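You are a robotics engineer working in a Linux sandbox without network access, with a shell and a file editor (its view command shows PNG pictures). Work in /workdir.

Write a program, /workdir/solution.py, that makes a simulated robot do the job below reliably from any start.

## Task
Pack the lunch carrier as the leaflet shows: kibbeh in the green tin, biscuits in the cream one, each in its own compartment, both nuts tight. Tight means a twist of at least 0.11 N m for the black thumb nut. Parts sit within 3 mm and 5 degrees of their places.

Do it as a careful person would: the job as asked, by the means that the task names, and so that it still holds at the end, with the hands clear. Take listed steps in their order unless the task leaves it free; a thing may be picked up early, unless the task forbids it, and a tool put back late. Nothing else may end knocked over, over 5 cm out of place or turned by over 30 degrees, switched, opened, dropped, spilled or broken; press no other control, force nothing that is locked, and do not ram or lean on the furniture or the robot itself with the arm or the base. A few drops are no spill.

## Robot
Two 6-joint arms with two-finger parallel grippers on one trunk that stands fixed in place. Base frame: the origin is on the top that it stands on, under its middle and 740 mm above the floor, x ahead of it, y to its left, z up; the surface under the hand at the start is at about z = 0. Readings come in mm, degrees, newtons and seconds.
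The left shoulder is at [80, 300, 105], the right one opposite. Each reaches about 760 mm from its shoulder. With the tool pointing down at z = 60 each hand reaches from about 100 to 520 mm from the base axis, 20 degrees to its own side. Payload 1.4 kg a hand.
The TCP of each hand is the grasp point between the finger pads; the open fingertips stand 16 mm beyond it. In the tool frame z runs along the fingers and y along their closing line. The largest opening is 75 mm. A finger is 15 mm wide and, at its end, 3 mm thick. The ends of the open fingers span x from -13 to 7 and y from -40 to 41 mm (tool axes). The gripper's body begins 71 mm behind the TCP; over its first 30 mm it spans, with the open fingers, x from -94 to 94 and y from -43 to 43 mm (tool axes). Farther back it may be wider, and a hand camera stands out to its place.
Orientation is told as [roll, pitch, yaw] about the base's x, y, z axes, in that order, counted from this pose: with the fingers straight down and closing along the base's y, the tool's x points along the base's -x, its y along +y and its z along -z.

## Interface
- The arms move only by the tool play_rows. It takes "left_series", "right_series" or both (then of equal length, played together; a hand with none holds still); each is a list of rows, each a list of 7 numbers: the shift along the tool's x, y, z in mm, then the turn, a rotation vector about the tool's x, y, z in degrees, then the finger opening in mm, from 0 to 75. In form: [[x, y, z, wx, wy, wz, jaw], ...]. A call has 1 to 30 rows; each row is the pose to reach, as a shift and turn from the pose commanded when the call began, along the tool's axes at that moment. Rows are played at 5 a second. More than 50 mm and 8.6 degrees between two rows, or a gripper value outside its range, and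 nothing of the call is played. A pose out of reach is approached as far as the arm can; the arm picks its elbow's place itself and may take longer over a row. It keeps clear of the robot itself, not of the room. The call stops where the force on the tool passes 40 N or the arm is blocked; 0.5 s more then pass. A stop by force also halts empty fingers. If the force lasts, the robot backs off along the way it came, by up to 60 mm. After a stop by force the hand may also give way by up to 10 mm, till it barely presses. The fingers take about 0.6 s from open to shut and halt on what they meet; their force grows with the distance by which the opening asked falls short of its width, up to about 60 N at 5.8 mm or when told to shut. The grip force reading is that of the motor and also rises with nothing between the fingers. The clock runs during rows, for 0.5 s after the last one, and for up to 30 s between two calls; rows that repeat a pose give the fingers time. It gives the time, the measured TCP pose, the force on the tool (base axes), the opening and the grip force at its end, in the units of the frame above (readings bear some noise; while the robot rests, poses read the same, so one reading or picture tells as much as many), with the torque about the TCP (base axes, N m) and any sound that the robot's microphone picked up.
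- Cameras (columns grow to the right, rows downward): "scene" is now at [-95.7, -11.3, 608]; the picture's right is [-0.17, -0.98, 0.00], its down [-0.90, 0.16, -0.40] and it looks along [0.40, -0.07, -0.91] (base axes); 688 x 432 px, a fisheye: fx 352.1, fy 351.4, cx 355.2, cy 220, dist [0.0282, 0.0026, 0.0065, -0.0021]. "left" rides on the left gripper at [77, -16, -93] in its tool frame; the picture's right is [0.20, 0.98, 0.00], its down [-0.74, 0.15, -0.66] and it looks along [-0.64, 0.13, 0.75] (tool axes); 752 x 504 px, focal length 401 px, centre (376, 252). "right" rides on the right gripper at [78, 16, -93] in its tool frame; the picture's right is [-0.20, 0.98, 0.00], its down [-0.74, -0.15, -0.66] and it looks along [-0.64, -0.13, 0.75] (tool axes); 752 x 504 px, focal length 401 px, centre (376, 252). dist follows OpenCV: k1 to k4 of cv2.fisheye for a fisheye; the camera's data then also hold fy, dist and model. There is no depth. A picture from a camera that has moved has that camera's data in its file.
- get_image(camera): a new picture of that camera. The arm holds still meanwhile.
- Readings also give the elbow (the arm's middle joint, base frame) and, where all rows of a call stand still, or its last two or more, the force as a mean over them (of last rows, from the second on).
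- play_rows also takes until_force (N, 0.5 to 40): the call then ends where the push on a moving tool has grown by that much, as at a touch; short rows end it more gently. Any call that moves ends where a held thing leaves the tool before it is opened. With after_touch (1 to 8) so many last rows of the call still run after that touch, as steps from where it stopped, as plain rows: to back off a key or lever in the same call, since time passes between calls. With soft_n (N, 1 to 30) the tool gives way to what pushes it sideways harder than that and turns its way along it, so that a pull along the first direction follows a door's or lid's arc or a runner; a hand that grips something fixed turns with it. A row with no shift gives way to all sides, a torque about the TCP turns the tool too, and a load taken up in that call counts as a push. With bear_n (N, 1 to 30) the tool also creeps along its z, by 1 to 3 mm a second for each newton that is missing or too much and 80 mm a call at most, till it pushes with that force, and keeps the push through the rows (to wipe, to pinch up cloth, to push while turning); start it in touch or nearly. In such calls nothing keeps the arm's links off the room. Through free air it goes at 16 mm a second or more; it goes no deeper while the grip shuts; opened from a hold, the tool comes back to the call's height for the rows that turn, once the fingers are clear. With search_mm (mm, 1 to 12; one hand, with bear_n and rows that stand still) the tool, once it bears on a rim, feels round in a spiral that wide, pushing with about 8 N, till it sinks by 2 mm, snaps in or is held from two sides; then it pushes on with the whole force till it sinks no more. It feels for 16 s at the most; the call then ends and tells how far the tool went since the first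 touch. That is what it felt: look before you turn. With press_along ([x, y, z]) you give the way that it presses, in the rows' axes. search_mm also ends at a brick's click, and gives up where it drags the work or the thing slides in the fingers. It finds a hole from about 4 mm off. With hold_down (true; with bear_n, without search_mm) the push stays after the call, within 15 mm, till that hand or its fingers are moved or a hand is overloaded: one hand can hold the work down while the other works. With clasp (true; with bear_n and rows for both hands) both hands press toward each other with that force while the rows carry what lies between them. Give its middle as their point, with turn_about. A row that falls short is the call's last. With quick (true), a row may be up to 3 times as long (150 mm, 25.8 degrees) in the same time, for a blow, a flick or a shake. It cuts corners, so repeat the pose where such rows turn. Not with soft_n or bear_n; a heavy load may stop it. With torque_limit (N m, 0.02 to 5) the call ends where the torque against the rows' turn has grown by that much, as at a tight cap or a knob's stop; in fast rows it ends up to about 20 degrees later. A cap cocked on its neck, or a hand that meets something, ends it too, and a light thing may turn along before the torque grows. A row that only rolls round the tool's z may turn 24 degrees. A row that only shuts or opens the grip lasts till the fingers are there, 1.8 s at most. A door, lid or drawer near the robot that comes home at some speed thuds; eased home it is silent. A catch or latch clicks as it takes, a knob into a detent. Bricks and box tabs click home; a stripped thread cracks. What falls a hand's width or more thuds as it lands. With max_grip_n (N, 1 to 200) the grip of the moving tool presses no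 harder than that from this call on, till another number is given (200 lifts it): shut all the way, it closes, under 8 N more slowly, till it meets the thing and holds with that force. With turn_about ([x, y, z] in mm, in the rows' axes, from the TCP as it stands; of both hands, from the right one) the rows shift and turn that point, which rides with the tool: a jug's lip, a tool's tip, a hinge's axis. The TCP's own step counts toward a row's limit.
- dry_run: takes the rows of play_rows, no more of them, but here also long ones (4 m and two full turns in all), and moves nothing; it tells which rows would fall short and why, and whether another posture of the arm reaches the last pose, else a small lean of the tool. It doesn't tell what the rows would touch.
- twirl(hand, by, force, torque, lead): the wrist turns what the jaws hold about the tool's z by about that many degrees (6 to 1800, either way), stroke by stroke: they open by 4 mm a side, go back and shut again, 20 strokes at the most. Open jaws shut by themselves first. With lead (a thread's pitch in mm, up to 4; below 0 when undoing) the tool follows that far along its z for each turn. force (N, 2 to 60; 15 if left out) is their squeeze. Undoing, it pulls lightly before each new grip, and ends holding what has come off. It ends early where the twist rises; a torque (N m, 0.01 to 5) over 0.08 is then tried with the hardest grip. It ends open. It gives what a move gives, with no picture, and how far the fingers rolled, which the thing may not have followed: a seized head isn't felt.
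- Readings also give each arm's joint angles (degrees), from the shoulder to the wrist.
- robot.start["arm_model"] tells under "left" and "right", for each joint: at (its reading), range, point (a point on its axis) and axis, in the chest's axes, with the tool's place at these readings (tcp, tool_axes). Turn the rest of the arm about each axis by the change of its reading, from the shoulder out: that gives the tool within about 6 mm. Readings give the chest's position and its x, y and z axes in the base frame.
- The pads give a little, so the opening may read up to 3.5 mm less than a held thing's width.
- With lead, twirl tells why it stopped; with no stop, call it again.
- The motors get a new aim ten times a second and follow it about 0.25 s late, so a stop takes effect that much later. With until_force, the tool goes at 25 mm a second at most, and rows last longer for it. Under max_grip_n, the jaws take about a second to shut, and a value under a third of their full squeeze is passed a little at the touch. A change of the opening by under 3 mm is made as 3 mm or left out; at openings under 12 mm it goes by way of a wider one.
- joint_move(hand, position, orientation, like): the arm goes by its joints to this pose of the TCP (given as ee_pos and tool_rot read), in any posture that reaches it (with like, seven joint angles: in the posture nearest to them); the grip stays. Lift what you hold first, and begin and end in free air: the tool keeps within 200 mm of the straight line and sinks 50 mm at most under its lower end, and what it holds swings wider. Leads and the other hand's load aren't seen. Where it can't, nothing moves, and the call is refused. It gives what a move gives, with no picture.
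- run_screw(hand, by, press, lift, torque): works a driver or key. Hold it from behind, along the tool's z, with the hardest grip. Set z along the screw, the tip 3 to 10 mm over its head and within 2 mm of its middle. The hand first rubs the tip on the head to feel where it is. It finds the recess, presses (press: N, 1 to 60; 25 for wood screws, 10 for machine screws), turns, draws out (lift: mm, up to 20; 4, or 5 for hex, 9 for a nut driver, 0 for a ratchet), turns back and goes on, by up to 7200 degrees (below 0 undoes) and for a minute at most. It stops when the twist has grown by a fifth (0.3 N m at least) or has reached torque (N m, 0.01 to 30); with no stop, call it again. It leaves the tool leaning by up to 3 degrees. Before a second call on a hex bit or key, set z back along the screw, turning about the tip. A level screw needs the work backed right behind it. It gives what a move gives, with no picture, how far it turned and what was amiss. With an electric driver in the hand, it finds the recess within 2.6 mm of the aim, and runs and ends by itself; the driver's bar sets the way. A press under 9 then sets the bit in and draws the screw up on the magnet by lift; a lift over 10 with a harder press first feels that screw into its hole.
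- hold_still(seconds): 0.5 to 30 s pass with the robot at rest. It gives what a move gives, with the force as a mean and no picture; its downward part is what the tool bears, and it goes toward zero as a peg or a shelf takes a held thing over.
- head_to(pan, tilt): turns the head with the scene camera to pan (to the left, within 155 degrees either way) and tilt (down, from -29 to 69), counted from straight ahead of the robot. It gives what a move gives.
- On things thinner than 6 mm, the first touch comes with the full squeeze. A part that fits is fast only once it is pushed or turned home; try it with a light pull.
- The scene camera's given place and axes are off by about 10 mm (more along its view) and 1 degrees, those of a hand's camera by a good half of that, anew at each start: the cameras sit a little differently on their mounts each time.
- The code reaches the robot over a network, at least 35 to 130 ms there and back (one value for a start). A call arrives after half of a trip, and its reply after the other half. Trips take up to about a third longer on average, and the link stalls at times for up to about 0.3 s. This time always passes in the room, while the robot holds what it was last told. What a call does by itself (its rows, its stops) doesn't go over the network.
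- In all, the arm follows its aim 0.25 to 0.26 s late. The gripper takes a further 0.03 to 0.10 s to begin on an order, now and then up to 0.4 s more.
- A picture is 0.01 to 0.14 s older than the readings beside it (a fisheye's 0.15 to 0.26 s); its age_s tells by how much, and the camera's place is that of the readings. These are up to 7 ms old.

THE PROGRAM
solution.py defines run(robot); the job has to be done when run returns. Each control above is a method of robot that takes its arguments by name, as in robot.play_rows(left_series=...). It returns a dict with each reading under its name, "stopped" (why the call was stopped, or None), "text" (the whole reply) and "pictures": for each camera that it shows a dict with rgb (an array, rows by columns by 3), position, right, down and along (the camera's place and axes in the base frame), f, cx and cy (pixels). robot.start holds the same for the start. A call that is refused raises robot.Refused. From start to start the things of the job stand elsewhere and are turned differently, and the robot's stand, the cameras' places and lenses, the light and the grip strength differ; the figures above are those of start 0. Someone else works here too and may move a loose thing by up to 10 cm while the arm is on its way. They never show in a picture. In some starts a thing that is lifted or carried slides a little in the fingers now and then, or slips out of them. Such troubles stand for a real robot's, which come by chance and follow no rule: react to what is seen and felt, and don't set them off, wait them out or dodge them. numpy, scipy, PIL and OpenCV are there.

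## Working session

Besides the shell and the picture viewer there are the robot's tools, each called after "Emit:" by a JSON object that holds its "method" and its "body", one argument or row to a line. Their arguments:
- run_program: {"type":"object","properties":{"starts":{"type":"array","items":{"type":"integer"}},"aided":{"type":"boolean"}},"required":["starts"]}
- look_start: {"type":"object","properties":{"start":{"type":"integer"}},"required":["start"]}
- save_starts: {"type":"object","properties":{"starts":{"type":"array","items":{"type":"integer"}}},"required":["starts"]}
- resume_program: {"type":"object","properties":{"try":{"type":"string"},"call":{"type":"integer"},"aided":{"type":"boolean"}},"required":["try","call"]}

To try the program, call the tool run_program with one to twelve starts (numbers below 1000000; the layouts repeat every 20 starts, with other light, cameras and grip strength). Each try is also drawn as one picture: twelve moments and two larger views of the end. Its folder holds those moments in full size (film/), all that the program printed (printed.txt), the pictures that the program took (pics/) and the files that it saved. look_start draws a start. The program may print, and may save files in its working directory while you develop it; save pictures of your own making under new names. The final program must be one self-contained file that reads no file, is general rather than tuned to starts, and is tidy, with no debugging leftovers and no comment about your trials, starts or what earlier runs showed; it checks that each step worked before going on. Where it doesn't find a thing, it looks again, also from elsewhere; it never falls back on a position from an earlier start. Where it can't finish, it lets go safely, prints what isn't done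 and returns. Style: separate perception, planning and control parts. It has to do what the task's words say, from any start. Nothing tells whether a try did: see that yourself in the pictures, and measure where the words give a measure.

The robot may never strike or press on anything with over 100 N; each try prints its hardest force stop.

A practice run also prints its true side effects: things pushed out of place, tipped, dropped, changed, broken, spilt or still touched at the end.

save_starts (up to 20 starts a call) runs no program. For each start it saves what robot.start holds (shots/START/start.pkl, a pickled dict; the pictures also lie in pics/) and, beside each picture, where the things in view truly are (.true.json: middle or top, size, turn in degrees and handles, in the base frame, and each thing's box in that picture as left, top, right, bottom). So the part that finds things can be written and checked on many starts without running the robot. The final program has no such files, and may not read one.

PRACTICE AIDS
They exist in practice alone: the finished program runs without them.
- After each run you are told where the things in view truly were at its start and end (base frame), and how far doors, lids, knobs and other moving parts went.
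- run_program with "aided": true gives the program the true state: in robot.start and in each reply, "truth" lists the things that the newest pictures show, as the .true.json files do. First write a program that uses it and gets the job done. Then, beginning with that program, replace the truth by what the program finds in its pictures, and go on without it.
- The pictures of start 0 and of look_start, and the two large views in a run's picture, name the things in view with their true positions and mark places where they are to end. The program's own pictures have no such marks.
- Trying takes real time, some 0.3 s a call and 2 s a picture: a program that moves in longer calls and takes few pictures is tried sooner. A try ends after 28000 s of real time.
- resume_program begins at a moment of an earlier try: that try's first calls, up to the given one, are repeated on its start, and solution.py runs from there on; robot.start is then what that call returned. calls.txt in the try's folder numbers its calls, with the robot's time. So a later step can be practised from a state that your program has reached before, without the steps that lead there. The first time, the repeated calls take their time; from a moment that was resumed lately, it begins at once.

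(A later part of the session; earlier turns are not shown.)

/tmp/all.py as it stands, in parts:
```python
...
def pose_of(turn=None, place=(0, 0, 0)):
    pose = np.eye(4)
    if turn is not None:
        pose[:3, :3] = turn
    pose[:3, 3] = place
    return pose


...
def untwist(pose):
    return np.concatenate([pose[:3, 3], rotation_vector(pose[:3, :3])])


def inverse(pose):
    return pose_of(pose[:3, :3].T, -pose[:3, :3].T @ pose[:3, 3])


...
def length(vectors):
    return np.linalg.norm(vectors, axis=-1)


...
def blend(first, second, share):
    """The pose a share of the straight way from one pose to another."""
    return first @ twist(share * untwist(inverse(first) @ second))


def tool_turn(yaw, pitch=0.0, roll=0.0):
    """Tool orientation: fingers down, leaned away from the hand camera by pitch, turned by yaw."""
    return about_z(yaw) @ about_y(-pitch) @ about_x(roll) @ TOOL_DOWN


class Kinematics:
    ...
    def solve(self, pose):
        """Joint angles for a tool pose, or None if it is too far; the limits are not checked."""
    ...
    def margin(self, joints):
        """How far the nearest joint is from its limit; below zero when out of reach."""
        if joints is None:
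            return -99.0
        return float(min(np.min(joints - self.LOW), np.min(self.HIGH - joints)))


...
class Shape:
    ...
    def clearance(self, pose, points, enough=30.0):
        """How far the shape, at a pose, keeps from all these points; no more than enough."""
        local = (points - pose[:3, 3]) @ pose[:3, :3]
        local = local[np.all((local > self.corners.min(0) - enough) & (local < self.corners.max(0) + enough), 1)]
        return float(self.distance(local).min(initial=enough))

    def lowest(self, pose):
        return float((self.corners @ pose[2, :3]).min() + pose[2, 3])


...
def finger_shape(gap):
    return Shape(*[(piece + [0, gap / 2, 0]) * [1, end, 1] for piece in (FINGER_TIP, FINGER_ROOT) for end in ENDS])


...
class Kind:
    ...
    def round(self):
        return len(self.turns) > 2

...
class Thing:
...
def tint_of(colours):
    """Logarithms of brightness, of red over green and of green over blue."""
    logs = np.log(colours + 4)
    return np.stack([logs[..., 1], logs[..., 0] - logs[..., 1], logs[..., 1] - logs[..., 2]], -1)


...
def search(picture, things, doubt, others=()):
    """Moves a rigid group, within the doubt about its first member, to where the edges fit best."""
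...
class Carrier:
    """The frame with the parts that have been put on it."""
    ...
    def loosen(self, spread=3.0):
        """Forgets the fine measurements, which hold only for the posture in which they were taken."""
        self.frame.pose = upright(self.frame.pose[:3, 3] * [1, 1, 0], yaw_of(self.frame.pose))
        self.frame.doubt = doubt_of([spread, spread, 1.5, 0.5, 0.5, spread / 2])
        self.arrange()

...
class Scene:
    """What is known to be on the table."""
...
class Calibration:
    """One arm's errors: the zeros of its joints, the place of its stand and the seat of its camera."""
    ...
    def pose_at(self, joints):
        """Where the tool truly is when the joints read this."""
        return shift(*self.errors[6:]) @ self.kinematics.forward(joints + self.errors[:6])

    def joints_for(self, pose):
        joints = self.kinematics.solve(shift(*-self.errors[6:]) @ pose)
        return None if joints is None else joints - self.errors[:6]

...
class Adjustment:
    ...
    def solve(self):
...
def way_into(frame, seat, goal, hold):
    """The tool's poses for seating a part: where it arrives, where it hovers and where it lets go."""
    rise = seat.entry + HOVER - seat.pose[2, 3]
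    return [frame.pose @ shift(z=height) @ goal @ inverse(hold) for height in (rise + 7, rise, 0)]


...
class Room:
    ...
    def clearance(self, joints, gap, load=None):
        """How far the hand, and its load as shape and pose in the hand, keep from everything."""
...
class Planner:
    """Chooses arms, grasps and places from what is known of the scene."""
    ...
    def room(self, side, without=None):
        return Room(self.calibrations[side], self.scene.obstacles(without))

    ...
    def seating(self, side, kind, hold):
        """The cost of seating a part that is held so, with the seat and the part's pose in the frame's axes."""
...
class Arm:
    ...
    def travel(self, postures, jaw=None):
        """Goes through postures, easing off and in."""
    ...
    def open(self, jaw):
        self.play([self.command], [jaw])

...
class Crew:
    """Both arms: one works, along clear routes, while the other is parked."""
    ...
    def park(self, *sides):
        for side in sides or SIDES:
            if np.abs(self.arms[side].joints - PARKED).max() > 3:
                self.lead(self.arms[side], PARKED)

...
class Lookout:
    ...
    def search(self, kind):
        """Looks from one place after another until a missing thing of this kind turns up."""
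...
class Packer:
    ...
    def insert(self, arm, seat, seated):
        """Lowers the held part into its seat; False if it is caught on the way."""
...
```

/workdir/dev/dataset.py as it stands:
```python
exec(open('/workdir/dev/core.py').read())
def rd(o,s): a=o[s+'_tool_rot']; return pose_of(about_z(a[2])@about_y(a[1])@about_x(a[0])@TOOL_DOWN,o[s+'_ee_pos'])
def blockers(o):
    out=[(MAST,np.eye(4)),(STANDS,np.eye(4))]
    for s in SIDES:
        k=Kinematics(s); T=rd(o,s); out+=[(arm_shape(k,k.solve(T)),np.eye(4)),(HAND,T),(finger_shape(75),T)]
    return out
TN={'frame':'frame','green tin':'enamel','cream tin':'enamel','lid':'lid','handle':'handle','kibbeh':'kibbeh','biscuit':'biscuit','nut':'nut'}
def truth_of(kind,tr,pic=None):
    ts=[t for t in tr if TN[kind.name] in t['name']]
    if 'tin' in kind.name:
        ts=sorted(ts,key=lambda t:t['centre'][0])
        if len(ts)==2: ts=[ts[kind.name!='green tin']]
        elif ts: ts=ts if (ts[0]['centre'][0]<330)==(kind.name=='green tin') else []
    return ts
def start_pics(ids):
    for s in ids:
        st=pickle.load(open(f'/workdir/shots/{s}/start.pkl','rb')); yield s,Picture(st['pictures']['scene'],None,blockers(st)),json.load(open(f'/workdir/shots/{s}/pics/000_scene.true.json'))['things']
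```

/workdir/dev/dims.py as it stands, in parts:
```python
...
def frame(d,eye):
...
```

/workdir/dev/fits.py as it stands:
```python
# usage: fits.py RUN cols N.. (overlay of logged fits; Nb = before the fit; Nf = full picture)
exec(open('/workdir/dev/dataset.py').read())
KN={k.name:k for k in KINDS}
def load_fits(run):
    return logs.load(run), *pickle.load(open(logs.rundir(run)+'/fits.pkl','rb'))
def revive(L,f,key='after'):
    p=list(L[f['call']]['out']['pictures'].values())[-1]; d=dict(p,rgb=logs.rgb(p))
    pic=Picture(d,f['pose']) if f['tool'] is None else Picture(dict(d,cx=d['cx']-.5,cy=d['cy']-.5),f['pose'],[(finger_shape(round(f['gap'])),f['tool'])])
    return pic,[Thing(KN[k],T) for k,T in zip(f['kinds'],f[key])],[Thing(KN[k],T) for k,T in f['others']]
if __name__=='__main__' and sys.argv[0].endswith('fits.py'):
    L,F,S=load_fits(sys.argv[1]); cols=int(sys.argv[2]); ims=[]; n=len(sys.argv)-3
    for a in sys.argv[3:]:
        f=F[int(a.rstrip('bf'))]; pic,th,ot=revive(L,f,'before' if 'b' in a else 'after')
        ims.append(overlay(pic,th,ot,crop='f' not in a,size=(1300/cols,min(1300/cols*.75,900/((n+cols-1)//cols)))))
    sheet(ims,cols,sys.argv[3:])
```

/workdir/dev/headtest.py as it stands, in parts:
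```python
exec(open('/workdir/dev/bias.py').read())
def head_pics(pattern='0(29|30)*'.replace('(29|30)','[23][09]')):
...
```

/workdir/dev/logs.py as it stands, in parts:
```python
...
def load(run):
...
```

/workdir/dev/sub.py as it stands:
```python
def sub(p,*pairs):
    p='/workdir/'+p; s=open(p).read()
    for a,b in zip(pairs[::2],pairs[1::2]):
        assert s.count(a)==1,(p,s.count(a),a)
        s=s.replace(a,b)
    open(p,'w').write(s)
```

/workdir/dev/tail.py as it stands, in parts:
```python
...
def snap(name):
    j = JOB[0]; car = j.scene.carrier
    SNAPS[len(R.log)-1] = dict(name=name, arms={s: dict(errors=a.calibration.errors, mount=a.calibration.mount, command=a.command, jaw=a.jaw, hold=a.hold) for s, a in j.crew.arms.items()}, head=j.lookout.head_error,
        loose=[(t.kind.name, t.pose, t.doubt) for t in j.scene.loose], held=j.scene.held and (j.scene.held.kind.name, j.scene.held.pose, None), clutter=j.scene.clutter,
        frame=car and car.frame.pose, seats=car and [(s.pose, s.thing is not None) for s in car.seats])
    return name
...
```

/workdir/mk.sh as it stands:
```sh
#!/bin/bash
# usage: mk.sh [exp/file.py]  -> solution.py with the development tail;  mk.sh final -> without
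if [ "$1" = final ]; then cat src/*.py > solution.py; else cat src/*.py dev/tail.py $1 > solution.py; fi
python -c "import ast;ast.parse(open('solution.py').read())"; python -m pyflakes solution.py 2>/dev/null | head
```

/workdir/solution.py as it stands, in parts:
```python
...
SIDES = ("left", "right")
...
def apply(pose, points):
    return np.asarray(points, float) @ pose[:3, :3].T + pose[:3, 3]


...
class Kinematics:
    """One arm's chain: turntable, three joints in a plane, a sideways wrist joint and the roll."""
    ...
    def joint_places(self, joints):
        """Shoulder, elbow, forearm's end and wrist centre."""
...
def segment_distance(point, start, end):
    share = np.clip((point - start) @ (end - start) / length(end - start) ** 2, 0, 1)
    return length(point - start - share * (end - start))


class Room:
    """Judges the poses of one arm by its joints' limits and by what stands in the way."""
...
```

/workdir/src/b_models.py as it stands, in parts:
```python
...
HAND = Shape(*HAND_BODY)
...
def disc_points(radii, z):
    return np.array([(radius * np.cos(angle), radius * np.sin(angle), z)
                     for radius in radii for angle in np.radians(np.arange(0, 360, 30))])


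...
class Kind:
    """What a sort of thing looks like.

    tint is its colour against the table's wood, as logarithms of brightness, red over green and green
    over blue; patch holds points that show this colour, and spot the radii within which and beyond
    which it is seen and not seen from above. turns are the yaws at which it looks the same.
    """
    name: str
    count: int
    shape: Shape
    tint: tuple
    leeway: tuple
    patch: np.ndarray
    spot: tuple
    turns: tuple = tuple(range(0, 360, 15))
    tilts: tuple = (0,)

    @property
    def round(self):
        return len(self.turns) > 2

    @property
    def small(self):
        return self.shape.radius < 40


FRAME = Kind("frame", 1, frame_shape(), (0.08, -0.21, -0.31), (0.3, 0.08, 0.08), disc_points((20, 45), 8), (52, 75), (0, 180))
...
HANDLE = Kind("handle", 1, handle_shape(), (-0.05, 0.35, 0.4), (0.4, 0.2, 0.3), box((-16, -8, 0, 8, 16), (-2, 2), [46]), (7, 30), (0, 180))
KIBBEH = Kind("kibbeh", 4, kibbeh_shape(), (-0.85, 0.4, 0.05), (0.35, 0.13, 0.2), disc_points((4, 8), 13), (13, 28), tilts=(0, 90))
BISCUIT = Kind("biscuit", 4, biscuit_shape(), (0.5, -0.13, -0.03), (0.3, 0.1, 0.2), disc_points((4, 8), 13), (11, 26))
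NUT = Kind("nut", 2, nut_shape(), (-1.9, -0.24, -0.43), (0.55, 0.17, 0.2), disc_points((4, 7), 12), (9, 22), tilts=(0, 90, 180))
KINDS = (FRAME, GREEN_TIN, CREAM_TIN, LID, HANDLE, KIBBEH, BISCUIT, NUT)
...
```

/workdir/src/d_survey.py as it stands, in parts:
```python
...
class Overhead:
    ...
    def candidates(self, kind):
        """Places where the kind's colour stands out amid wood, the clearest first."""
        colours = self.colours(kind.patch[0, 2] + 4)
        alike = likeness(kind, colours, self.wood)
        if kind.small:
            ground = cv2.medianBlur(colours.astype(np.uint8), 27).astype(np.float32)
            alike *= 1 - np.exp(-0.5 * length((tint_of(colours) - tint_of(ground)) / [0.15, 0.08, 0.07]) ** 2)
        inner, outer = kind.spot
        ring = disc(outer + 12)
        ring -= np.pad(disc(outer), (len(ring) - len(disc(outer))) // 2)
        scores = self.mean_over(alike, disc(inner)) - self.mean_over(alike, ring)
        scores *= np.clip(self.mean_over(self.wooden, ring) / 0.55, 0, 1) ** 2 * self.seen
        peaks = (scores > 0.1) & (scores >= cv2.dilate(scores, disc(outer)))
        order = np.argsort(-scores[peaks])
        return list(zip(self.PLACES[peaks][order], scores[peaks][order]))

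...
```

View /tmp/a.png

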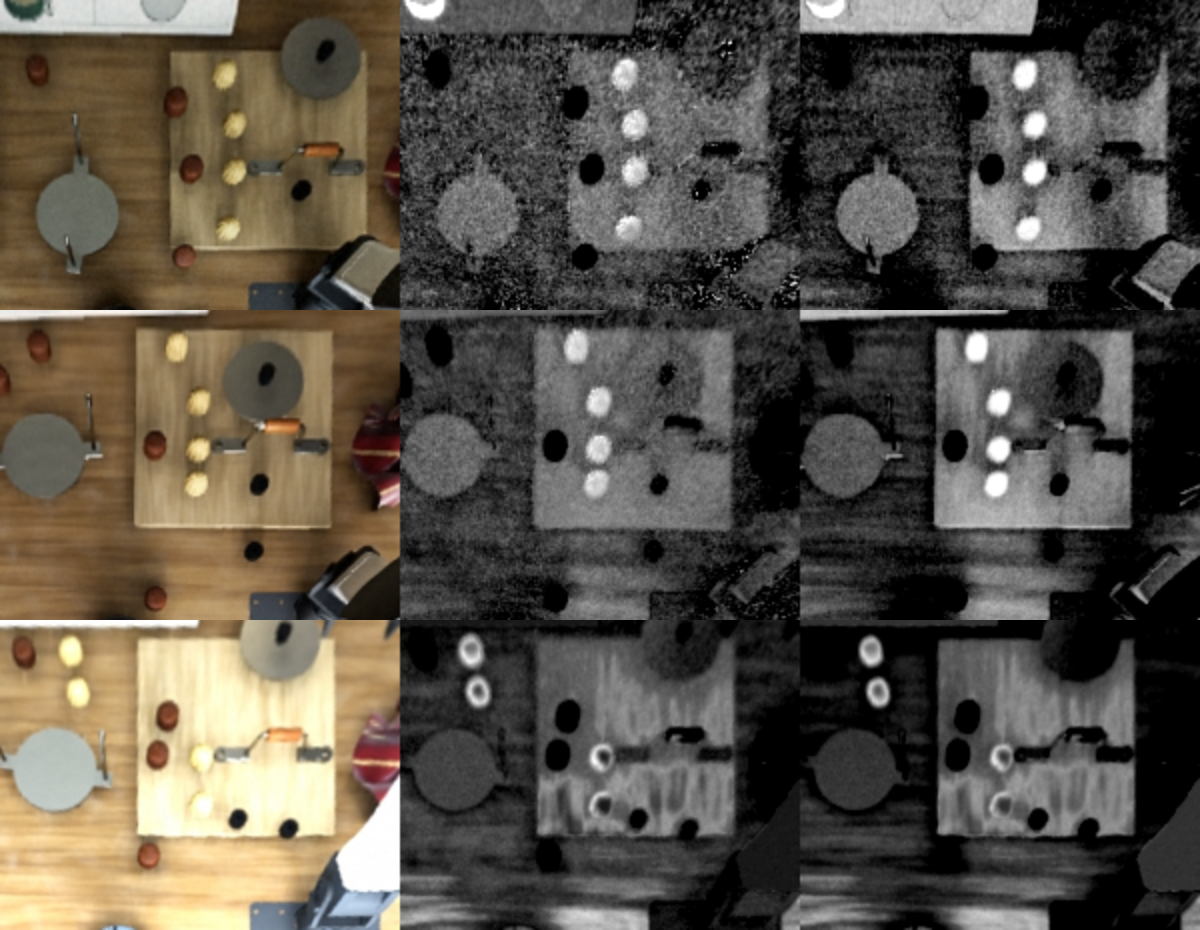

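```bash
cd /workdir; python - <<'E'
import sys; sys.path.insert(0,'/workdir/dev')
from sub import sub
sub('src/d_survey.py','''            alike *= 1 - np.exp(-0.5 * length((tint_of(colours) - tint_of(ground)) / [0.15, 0.08, 0.07]) ** 2)''',
'''            alike *= np.clip((tint_of(colours) - tint_of(ground)) @ kind.contrast, 0, 1)''')
sub('src/b_models.py','''    tilts: tuple = (0,)
''','''    tilts: tuple = (0,)
    contrast: tuple = (0, 0, 0)
''','(13, 28), tilts=(0, 90))','(13, 28), tilts=(0, 90), contrast=(-0.5, 3, 0))',
'(0.5, -0.13, -0.03), (0.3, 0.1, 0.2), disc_points((4, 8), 13), (11, 26))','(0.6, -0.11, 0.05), (0.55, 0.15, 0.3), disc_points((4, 8), 13), (14, 26), contrast=(1.5, -7.5, 5))',
'tilts=(0, 90, 180))','tilts=(0, 90, 180), contrast=(-1.5, 0, 0))',
'''    which it is seen and not seen from above. turns are the yaws at which it looks the same.
''','''    which it is seen and not seen from above. turns are the yaws at which it looks the same, tilts the
    ways in which it may lie; contrast weighs the tints so that a small thing differs by 1 from its ground.
''')
E
(python dev/headtest.py runs > /tmp/h1.txt; python dev/headtest.py 40 60 >> /tmp/h1.txt) &  python dev/headtest.py 0 40 > /tmp/h2.txt; wait; cat /tmp/h1.txt /tmp/h2.txt | cut -c1-250
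```

```text
030_start13 FALSE nut [ 557. -598.]
53 FALSE lid [ 238. -703.]
56 FALSE lid [ 179. -696.]
1 FALSE biscuit [161. 588.]; miss biscuit [172.0, -164.0]
5 miss biscuit [237.0, -123.0]; miss biscuit [307.0, -123.0]
7 FALSE nut [ 590. -661.]
13 FALSE biscuit [ 343. -192.]
14 FALSE biscuit [212. 640.]; miss biscuit [237.0, -123.0]
15 miss biscuit [218.0, -105.0]
16 FALSE lid [ 177. -696.]
17 miss biscuit [170.0, -53.0]
18 miss handle [315.0, -233.0]
28 FALSE biscuit [216. 647.]; miss biscuit [254.0, -116.0]
29 miss lid [484.0, -118.0]
34 FALSE biscuit [213. 636.]; miss biscuit [237.0, -123.0]
38 miss lid [497.0, -251.0]
```

```bash
cd /workdir; cat dev/plantest.py; cat > dev/snap.py <<'E'
exec(open('/workdir/dev/bias.py').read())
def scene_from(S):
    sc=Scene(); sc.clutter=S['clutter']; sc.loose=[Thing(KN[k],T,d) for k,T,d in S['loose']]; sc.held=S['held'] and Thing(KN[S['held'][0]],S['held'][1])
    sc.carrier=Carrier(Thing(FRAME,S['frame']))
    for seat,(T,full) in zip(sc.carrier.seats,S['seats']): seat.pose=T; seat.thing=Thing(seat.kind,T) if full else None
    sc.carrier.loosen(); cal={s:Calibration(s) for s in SIDES}
    for s in SIDES: cal[s].errors=S['arms'][s]['errors']; cal[s].mount=S['arms'][s]['mount']
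    return sc,cal,Planner(sc,cal)
E
cat > /tmp/t.py <<'E'
exec(open('/workdir/dev/snap.py').read())
L,F,S=load_fits('029_start5'); s=S[702]; sc,cal,pl=scene_from(s); c=cal['left']; hold=s['arms']['left']['hold']
cost,(seat,goal)=pl.seating('left',BISCUIT,hold); room=pl.room('left'); q0=c.kinematics.solve(s['arms']['left']['command']); q1=c.joints_for(way_into(sc.carrier.frame,seat,goal,hold)[0])
print(q0,q1,sc.carrier.frame.middle); load=(BISCUIT.shape,hold)
def show(a,b):
    for sh in np.linspace(0,1,7):
        q=a+sh*(b-a); T=c.pose_at(q); pts=room.obstacles
        print('  ',T[:3,3].round(),f"clr {room.clearance(q,32,load):.1f} hand {HAND.clearance(T,pts):.1f} fing {finger_shape(32).clearance(T,pts):.1f} load {load[0].clearance(T@hold,pts):.1f} low {load[0].lowest(T@hold):.0f}")
lift=lambda q,s:q+s*(room.LIFTED-q)*[0,1,1,1,1,0]
print('leave'); show(q0,lift(q0,.4)); print('across'); show(lift(q0,.4),lift(q1,.4)); print('arrive'); show(lift(q1,.4),q1)
E
python /tmp/t.py
```

```text
exec(open('/workdir/dev/dataset.py').read())
H={'frame':56,'green tin':20,'cream tin':20,'lid':14,'handle':27,'nut':9.5,'kibbeh':13,'biscuit':13}
EXTRA={3:[(155,-346,9.5)],7:[],11:[(150,-400,9.5)],19:[(186,-408,9.5)]}
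def true_scene(s):
    _,pic,tr=next(start_pics([s])); sc=Scene()
    for k in KINDS:
        for t in truth_of(k,tr):
            R=about_z(t['yaw'])@about_y(t['tilt'] if k.small else 0)
            if k is KIBBEH and t['tilt']>100: R=R@about_y(180)
            sc.add(Thing(k,pose_of(R,np.array(t['centre'])-R@[0,0,H[k.name]])))
    for p in EXTRA.get(s%20,[]):
        if sc.lacking(NUT)>0: sc.add(Thing(NUT,upright(np.array(p)-[0,0,9.5])))
    pic.blockers=pic.blockers[:2]; o=Overhead(pic); sc.map_clutter(o)
    sc.clutter=sc.clutter[(sc.clutter[:,0]>440)&(sc.clutter[:,2]!=55)]
    o.wooden|=(np.abs(o.PLACES[...,1])<450)&(o.PLACES[...,0]<450)
    return sc
def desc(T,side):
    k=Kinematics(side); q=k.solve(T); return f'lean{np.degrees(np.arcsin(-T[2,0]))*1:.0f} m{k.margin(q):.0f}'
for s in map(int,sys.argv[1:]):
    sc=true_scene(s); cal={x:Calibration(x) for x in SIDES}; P=Planner(sc,cal); out=[]; t0=time.time(); J={x:PARKED for x in SIDES}
    def go(side,T,gap,load=None,without=None):
        q=cal[side].joints_for(T); r=P.room(side,without).route(J[side],q,gap,load); J[side]=q
        if r is None: out.append('NOROUTE')
    for seat in sc.carrier.seats:
        kind=seat.kind
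        for n in range(5):
            if not sc.loose_ones(kind): out.append('MISSING'); break
            pk=P.next_pick(sc.loose_ones(kind),J)
            if pk is None: out.append(f'{kind.name[:3]}:NONE'); sc.loose.remove(sc.loose_ones(kind)[0]); break
            other=SIDES[pk.side=='left']; J[other]=PARKED; h=HANDLING[kind]
            way=way_to(pk.thing,pk.grasp); go(pk.side,way[0],h.opening); J[pk.side]=cal[pk.side].joints_for(way[1]); hold=inverse(pk.grasp)
            c,ch=P.seating(pk.side,kind,hold)
            if ch:
                w=way_into(sc.carrier.frame,*ch,hold); go(pk.side,w[0],h.release,(kind.shape,hold),pk.thing)
                out.append(f'{kind.name[:3]}:{pk.side[0].upper()}{180-tilt_of(way[2]):.0f}({pk.cost:.1f})'); sc.loose.remove(pk.thing); ch[0].thing=pk.thing; sc.carrier.arrange(); break
            pose=P.stopover(pk.side,pk.thing,hold); go(pk.side,shift(z=45)@pose@pk.grasp,h.release,(kind.shape,hold),pk.thing)
            tl=tilt_of(pose); m=apply(pose,kind.shape.middle); out.append(f'{kind.name[:3]}:{pk.side[0].upper()}->({m[0]:.0f},{m[1]:.0f},t{tl:.0f})')
            pk.thing.pose=resting(kind,m,0 if tl<45 else 90,yaw_of(pose) if tl<45 else bearing(pose[:3,2]),kind.shape.lowest(pose)-1).pose
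    for seat in sc.carrier.seats[-2:]:
        if seat.thing:
            th=P.threading(seat.thing); out.append('NOTHREAD' if th is None else f'thr:{th.side[0].upper()}{180-tilt_of(th.grasp):.0f}x{len(th.yaws)}({th.cost:.1f})')
    print(s,f'{time.time()-t0:.0f}s',' '.join(out),flush=True)
[ 26.95  24.98  91.08  32.03  80.41 -15.97] [ 43.43  -9.81 117.94  34.29  93.15   3.65] [298.57  95.2   56.  ]
leave
   [475.  76.  65.] clr 9.4 hand 9.4 fing 10.8 load 18.4 low 39
   [468.  81.  81.] clr 7.7 hand 7.7 fing 22.8 load 25.1 low 55
   [459.  87.  97.] clr 12.8 hand 12.8 fing 30.0 load 30.0 low 71
   [450.  94. 112.] clr 23.7 hand 23.7 fing 30.0 load 30.0 low 87
   [441. 101. 127.] clr 26.2 hand 26.2 fing 30.0 load 30.0 low 102
   [430. 108. 142.] clr 29.9 hand 29.9 fing 30.0 load 30.0 low 116
   [419. 115. 156.] clr 30.0 hand 30.0 fing 30.0 load 30.0 low 130
across
   [419. 115. 156.] clr 30.0 hand 30.0 fing 30.0 load 30.0 low 130
   [398. 106. 163.] clr 30.0 hand 30.0 fing 30.0 load 30.0 low 137
   [377.  99. 168.] clr 30.0 hand 30.0 fing 30.0 load 30.0 low 142
   [355.  93. 173.] clr 30.0 hand 30.0 fing 30.0 load 30.0 low 147
   [335.  89. 176.] clr 30.0 hand 30.0 fing 30.0 load 30.0 low 151
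   [314.  86. 179.] clr 30.0 hand 30.0 fing 30.0 load 30.0 low 154
   [294.  85. 181.] clr 30.0 hand 30.0 fing 30.0 load 30.0 low 156
arrive
   [294.  85. 181.] clr 30.0 hand 30.0 fing 30.0 load 30.0 low 156
   [298.  82. 172.] clr 30.0 hand 30.0 fing 30.0 load 30.0 low 147
   [302.  79. 163.] clr 30.0 hand 30.0 fing 30.0 load 30.0 low 138
   [305.  77. 154.] clr 30.0 hand 30.0 fing 30.0 load 30.0 low 130
   [308.  75. 145.] clr 30.0 hand 30.0 fing 30.0 load 30.0 low 121
   [311.  73. 137.] clr 24.4 hand 30.0 fing 27.1 load 24.4 low 113
   [314.  72. 128.] clr 16.0 hand 30.0 fing 22.2 load 16.0 low 104
```

```bash
cd /workdir; cat > /tmp/t.py <<'E'
exec(open('/workdir/dev/snap.py').read())
L,F,S=load_fits('029_start1'); k=Kinematics('left')
for i in (60,62,63,64,65,79,80,81):
    o=L[i]['out']
    if 'left_ee_pos' not in o: continue
    T=rd(o,'left'); q=k.solve(T); sh,el=k.joint_places(q)[:2]; out=[]
    for m,r in Room.BULGES:
        m=apply(T,m); out+=[segment_distance(m,sh,el)-r,segment_distance(m,sh*[1,1,0],sh)-6.5-r]
    print(i,T[:3,3],q,np.array(out),o['left_force'])
E
python /tmp/t.py; ls exp; grep -l dry_run exp/*; grep -l dry_run runs/*/solution.py
```

```text
60 [172.3 363.4  70.2] [-17.4  -15.66 132.39  69.83  94.24 -19.48] [22.37 15.87 17.26 44.09] [-0.1, -0.2, 0.0]
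62 [171.6 363.9  63.7] [-17.2  -15.79 133.95  68.06  94.57 -19.7 ] [20.55 14.05 15.4  38.33] [0.6, 0.6, -0.4]
63 [171.5 362.9  61.3] [-17.34 -15.56 134.35  67.6   94.12 -19.82] [20.03 13.53 14.67 36.39] [0.0, 0.1, -0.1]
64 [172.5 363.2  59.6] [-17.29 -15.1  134.45  67.11  94.22 -19.57] [20.98 14.48 14.42 35.31] [-0.7, -0.2, 0.0]
65 [172.5 363.1  59.4] [-17.37 -15.04 134.46  67.09  94.12 -19.55] [20.99 14.49 14.32 35.14] [-1.3, -1.2, 0.6]
79 [171.4 363.9  60.8] [-17.54 -15.41 134.39  67.44  94.33 -19.72] [20.35 13.85 14.67 36.18] [-0.7, 0.2, 1.1]
80 [171.3 363.6  59.3] [-17.43 -15.25 134.66  67.11  94.35 -19.61] [20.08 13.58 14.04 34.94] [0.4, -0.8, 1.7]
81 [171.2 363.6  59.3] [-17.44 -15.27 134.67  67.12  94.35 -19.62] [19.99 13.49 14.01 34.92] [0.4, -0.3, 0.4]
common.py
e1.py
e10.py
e11.py
e12.py
e13.py
e14.py
e15.py
e16.py
e17.py
e18.py
e2.py
e3.py
e4.py
e5.py
e6.py
e7.py
e8.py
e9.py
g1.py
g2.py
exp/e18.py
runs/027_start7/solution.py
```

```bash
cd /workdir; cat exp/e18.py; ls runs/027_start7; tail -c 900 runs/027_start7/printed.txt
```

```text
def both(r, L, R, ql, qr):
    seq = {}
    n = 1
    while True:
        ok = True
        for a, q in ((L, ql), (R, qr)):
            q0 = a.k.solve(a.cmd); seq[a] = [a.k.forward(q0+(np.array(q, float)-q0)*k/n) for k in range(n+1)]
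            ok &= all(np.all(np.array(gap_between(x, y)) < (40, 8)) for x, y in zip(seq[a], seq[a][1:]))
        if ok: break
        n += 1
    o = r.play_rows(**{a.side+'_series': [[*map(float, untwist(inverse(a.cmd) @ T)), 75.] for T in seq[a][1:]] for a in (L, R)})
    for a in (L, R): a.cmd = seq[a][-1]; a.take(o)
    if o['stopped'] or any('reach' in k for k in o): print(o['text'][-600:])
def experiment(r):
    L = XArm(r, 'left', np.zeros(9)); R = XArm(r, 'right', np.zeros(9))
    P = lambda a: [a, -30, 75, 80, 90, 0]
    both(r, L, R, P(L.k.solve(L.cmd)[0]), P(R.k.solve(R.cmd)[0]))
    r.head_to(pan=0, tilt=64); r.get_image(camera='scene')
    both(r, L, R, P(-30), P(-30)); r.get_image(camera='scene')
    both(r, L, R, P(-30), [40, 5, 100, 70, 90, 0])
    rng = np.random.default_rng(1); data = []; k = 0
    while len(data) < 700:
        az = rng.uniform(-60, 100); rad = rng.uniform(70, 260) if len(data) < 450 else rng.uniform(200, 560)
        p = R.k.base*[1,1,0] + [rad*np.cos(np.radians(az)), rad*np.sin(np.radians(az)), rng.uniform(15, 160)]
        if len(data) >= 450 and length(p[:2]) > 190 and p[1] < 100: continue
        T = pose_of(tool_turn(az+rng.uniform(-120, 120), rng.uniform(-35, 35), rng.uniform(-10, 10)), p); q = R.k.solve(T)
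        if R.k.margin(q) < 0: continue
        o = r.dry_run(right_series=[[*map(float, untwist(inverse(R.cmd) @ T)), 40.]]); data.append((T, q, o['text']))
        if len(data) < 4 or ('body' in o['text'] and k < 2): print(o['text'][:500]); k += 'body' in o['text']
    pickle.dump(data, open('dry.pkl', 'wb'))
calls.txt
dry.pkl
film
film.png
log.pkl
pics
printed.txt
solution.py
every row is in reach
every row is in reach
every row is in reach
right hand would fall short: row 1 (row 1: the arm would meet the robot's body; short by 16.0 mm and 4.0 degrees; no clear posture reaches the last pose from here)
right hand would fall short: row 1 (row 1: the arm would meet the robot's body; short by 91.0 mm and 8.0 degrees; no clear posture reaches the last pose from here)
```

```bash
cd /workdir; cat > exp/d1.py <<'E'

def experiment(R):
    crew = Crew(R, Scene()); crew.park(); arm = crew.arms['left']; k = arm.kinematics
    crew.arms['right'].travel([np.array([-60, -30, 75, 80, 90, 0.])]); arm.travel([np.array([10, 0, 100, 70, 90, 0.])])
    rng = np.random.default_rng(2); data = []; t0 = time.time()
    while len(data) < 1500 and time.time()-t0 < 420:
        az = rng.uniform(-80, 110); z = rng.uniform(15, 150); turn = tool_turn(az+rng.uniform(-120, 120), rng.uniform(-38, 38))
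        Ts = [pose_of(turn, k.base*[1,1,0]+[r*np.cos(np.radians(az)), r*np.sin(np.radians(az)), z]) for r in np.arange(290, 40, -12.)]
        n = 0
        while n < len(Ts) and k.margin(k.solve(Ts[n])) > 0: n += 1
        if n < 6: continue
        o = R._r.dry_run(left_series=[[*map(float, untwist(inverse(arm.command) @ T)), 40.] for T in Ts[:n]]); data.append((Ts[:n], o['text']))
    print(len(data), data[0][1][:400]); pickle.dump(data, open('dry.pkl', 'wb'))
E
./mk.sh exp/d1.py
```

```text
(no output)
```

Emit:
{"method": "run_program", "body": {
  "starts": [7]
}}

```text
start 7: the program ran to its end; ended at 151 s after 1504 calls; force stops 0; side effects: none; picture: runs/032_start7/film.png
truly, at the start (base frame, mm): lunch carrier frame middle [251.0, -147.0, 56.0], turned -89.0 degrees; enamel tin middle [245.0, 150.0, 28.0], turned 161.0 degrees; enamel tin middle [426.0, 100.0, 28.0], turned -90.0 degrees; kibbeh ball middle [214.0, -300.0, 21.0], turned -106.0 degrees; maamoul biscuit middle [237.0, -373.0, 21.0], turned -90.0 degrees; kibbeh ball middle [391.0, -405.0, 21.0], turned 71.0 degrees; maamoul biscuit middle [357.0, -485.0, 21.0], turned -90.0 degrees; kibbeh ball middle [408.0, -140.0, 13.0], turned 74.0 degrees; maamoul biscuit middle [369.0, -284.0, 21.0], turned -18.0 degrees; kibbeh ball middle [427.0, -224.0, 13.0], turned -95.0 degrees; maamoul biscuit middle [480.0, -354.0, 21.0], turned -162.0 degrees; carrier lid middle [461.0, -507.0, 22.0], turned 82.0 degrees; carrying handle middle [315.0, -483.0, 35.0], turned -90.0 degrees; black thumb nut middle [227.0, -439.0, 18.0], turned -74.0 degrees; black thumb nut middle [156.0, -355.0, 10.0], turned 174.0 degrees; yellow t-shirt middle [310.0, 367.0, 36.0], its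 own corners (two of the hem, then the upper outer ends) [[241.0, 373.0, 1.0], [304.0, 362.0, 1.0], [367.0, 306.0, 12.0], [251.0, 423.0, 4.0]], the middle of its top edge [396.0, 364.0, 2.0], 17% lying open
truly, at the end (base frame, mm): lunch carrier frame middle [251.0, -147.0, 56.0], turned -89.0 degrees; enamel tin middle [245.0, 150.0, 28.0], turned 161.0 degrees; enamel tin middle [426.0, 100.0, 28.0], turned -90.0 degrees; kibbeh ball middle [214.0, -300.0, 21.0], turned -106.0 degrees; maamoul biscuit middle [237.0, -373.0, 21.0], turned -90.0 degrees; kibbeh ball middle [391.0, -405.0, 21.0], turned 71.0 degrees; maamoul biscuit middle [357.0, -485.0, 21.0], turned -90.0 degrees; kibbeh ball middle [408.0, -140.0, 13.0], turned 74.0 degrees; maamoul biscuit middle [369.0, -284.0, 21.0], turned -18.0 degrees; kibbeh ball middle [427.0, -224.0, 13.0], turned -95.0 degrees; maamoul biscuit middle [480.0, -354.0, 21.0], turned -162.0 degrees; carrier lid middle [461.0, -507.0, 22.0], turned 82.0 degrees; carrying handle middle [315.0, -483.0, 35.0], turned -90.0 degrees; black thumb nut middle [227.0, -439.0, 18.0], turned -74.0 degrees; yellow t-shirt middle [310.0, 367.0, 36.0], its own corners (two of the hem, then the upper outer ends) [[241.0, 373.0, 1.0], [304.0, 362.0, 1.0], [367.0, 306.0, 12.0], [251.0, 423.0, 4.0]], the middle of its top edge [396.0, 364.0, 2.0], 17% lying open; tin board middle [350.0, 100.0, 4.0], turned -90.0 degrees
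1500 left hand would fall short: row 17, 18, 19, 20, 21 (row 17: the arm would meet the robot's body; short by 14.0 mm and 0.0 degrees; no clear posture reaches the last pose from here)
```

```bash
cd /workdir; cat > /tmp/t.py <<'E'
exec(open('/workdir/dev/core.py').read())
import re,collections
D=pickle.load(open('/workdir/runs/032_start7/dry.pkl','rb')); k=Kinematics('left'); B=[];OK=[]; why=collections.Counter()
for Ts,t in D:
    m=re.search(r"\(row (\d+): ([^;]*); short by ([\d.]+) mm and ([\d.]+)",t)
    if not m: why[t[:30]]+=1; OK+=Ts[::3]; continue
    why[m[2]]+=1; n=int(m[1])-1
    if 'body' in m[2] and n>0 and float(m[3])<=24 and float(m[4])<.6: B.append(blend(Ts[n],Ts[n-1],float(m[3])/12)); OK+=Ts[:max(n-1,0)][::-3]
print(why,len(B),len(OK))
def feats(Ts):
    Q=np.array([k.solve(T) for T in Ts]); return np.array(Ts),Q,np.array([k.joint_places(q) for q in Q])
pickle.dump((feats(B),feats(OK)),open('/tmp/b.pkl','wb'))
T,Q,P=feats(B); d=[]
for t,p in zip(T,P):
    d.append([v for m,r in Room.BULGES for m in [apply(t,m)] for v in (segment_distance(m,p[0],p[1])-r,segment_distance(m,p[0]*[1,1,0],p[0])-6.5-r)])
d=np.array(d); m=d.min(1); print(np.percentile(m,[0,2,10,50,90,98,100]),np.bincount(d.argmin(1)))
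print([float(re.search(r"short by ([\d.]+)",t)[1]) for _,t in D[:60] if 'short by' in t])
for i in np.argsort(-m)[:400:16]: print(T[i,:3,3],Q[i],d[i])
E
python /tmp/t.py
```

```text
Counter({"the arm would meet the robot's body": 1167, 'every row is in reach': 277, 'joint 6 at its end (1 is at the shoulder)': 37, 'joint 4 at its end (1 is at the shoulder)': 12, 'joint 4, 6 at its end (1 is at the shoulder)': 5, "the arm can't take that pose from this posture": 2}) 1153 6920
[-45.86 -28.92 -16.19  -5.19  16.36  32.54 149.27] [  1 926 138  88]
[14.0, 14.0, 11.0, 8.0, 3.0, 3.0, 5.0, 4.0, 15.0, 3.0, 9.0, 4.0, 6.0, 11.0, 3.0, 8.0, 6.0, 11.0, 6.0, 8.0, 197.0, 12.0, 12.0, 190.0, 262.0, 8.0, 14.0, 13.0, 5.0, 14.0, 10.0, 5.0, 5.0, 8.0, 12.0, 5.0, 6.0, 12.0, 7.0, 11.0, 12.0, 9.0, 12.0, 8.0, 6.0, 12.0, 9.0, 5.0, 5.0, 10.0]
[180.27  42.72  21.53] [ 90.22  24.64 114.27  58.59 122.48 -59.58] [152.04 149.27 162.27 204.79]
[101.36 135.11  15.24] [ 88.43 -15.07 143.06  51.49  88.81 -66.31] [ 43.84  34.78 101.48  94.98]
[ 74.1  455.36  24.51] [-59.22  -6.7  139.38  57.61 102.11 -49.12] [38.43 29.37 79.95 80.84]
[106.23 136.41  24.59] [ 78.75 -19.6  142.75  58.58  79.86 -99.72] [ 34.62  27.21 142.87 136.37]
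[140.1  403.66  42.92] [-77.76   4.32 131.4   69.82  76.83  25.49] [31.98 24.24 37.97 65.38]
[ 94.08 173.51  73.12] [ 49.69  -4.64 129.37  75.39  77.99  29.6 ] [26.82 20.39 46.38 82.29]
[140.1  161.49  15.43] [ 57.99 -20.99 145.71  56.59 102.92  95.82] [ 27.42  18.66 127.45 120.95]
[122.79 185.03  31.65] [ 73.09   3.71 130.94  66.36  95.52 -14.07] [38.6  30.07 16.49 38.91]
[ 94.   445.07  72.47] [ -91.48  -20.18  133.37   79.67   64.02 -117.52] [ 21.2   14.7  137.26 130.76]
[116.3  152.37  39.85] [  73.46  -23.88  141.69   66.04   80.17 -111.54] [ 19.79  13.28 148.5  142.  ]
[ 95.87 447.71  49.5 ] [-81.36 -27.68 141.48  63.34  70.91 -81.32] [18.56 12.06 95.94 89.44]
[232.6  265.59  90.31] [  8.82 -33.59 136.33  55.62  82.9  -17.32] [46.88 40.38 11.58 11.27]
[265.59 324.15  59.76] [-12.42 -31.73 144.28  39.81  76.91 -23.39] [63.02 56.52 16.65 10.15]
[155.98 413.97  18.3 ] [ -59.7   -20.5   145.31   62.09   67.32 -107.42] [ 17.62   9.26 125.95 119.08]
[105.48 423.92 105.01] [-73.56 -41.07 135.1   68.38  79.62 -29.6 ] [15.02  8.52 18.9  30.17]
[150.3  361.05 123.81] [-52.47 -31.23 127.5   84.03  89.66  49.43] [ 12.32   6.99  75.65 103.72]
[123.59 187.76  43.09] [ 30.31 -11.16 139.64  65.27  77.41  41.7 ] [12.97  5.99 57.9  67.78]
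[236.93 272.89  42.77] [  9.66 -18.01 137.66  50.66  88.03 -11.39] [55.96 49.46  8.76  5.26]
[230.8  385.48 100.45] [-31.49 -38.86 138.45  50.18  80.09 -16.45] [54.8  48.3   9.75  4.53]
[ 92.25 417.66  49.97] [-77.21   1.35 128.88  71.63  88.88   2.79] [31.16 24.5   3.73 41.85]
[112.69 203.44 121.94] [ 68.57 -36.61 128.9   84.1   80.78 -68.52] [  9.04   2.89  96.07 102.51]
[110.9  149.37 141.88] [ 69.92 -50.52 133.69  60.59  87.89  -2.87] [42.11 35.61  2.02 14.13]
[144.24 203.63  66.39] [ 76.35 -20.36 137.7   70.4   99.08 -49.22] [ 7.3   0.8  72.52 83.15]
[ 98.22 390.24 107.25] [-84.8  -20.57 128.59  83.    85.42  22.28] [ 5.46  0.16 22.29 78.78]
[121.49 208.79 106.66] [ 35.01 -28.6  130.9   80.59  87.11  44.94] [ 5.92 -0.48 64.79 91.27]
```

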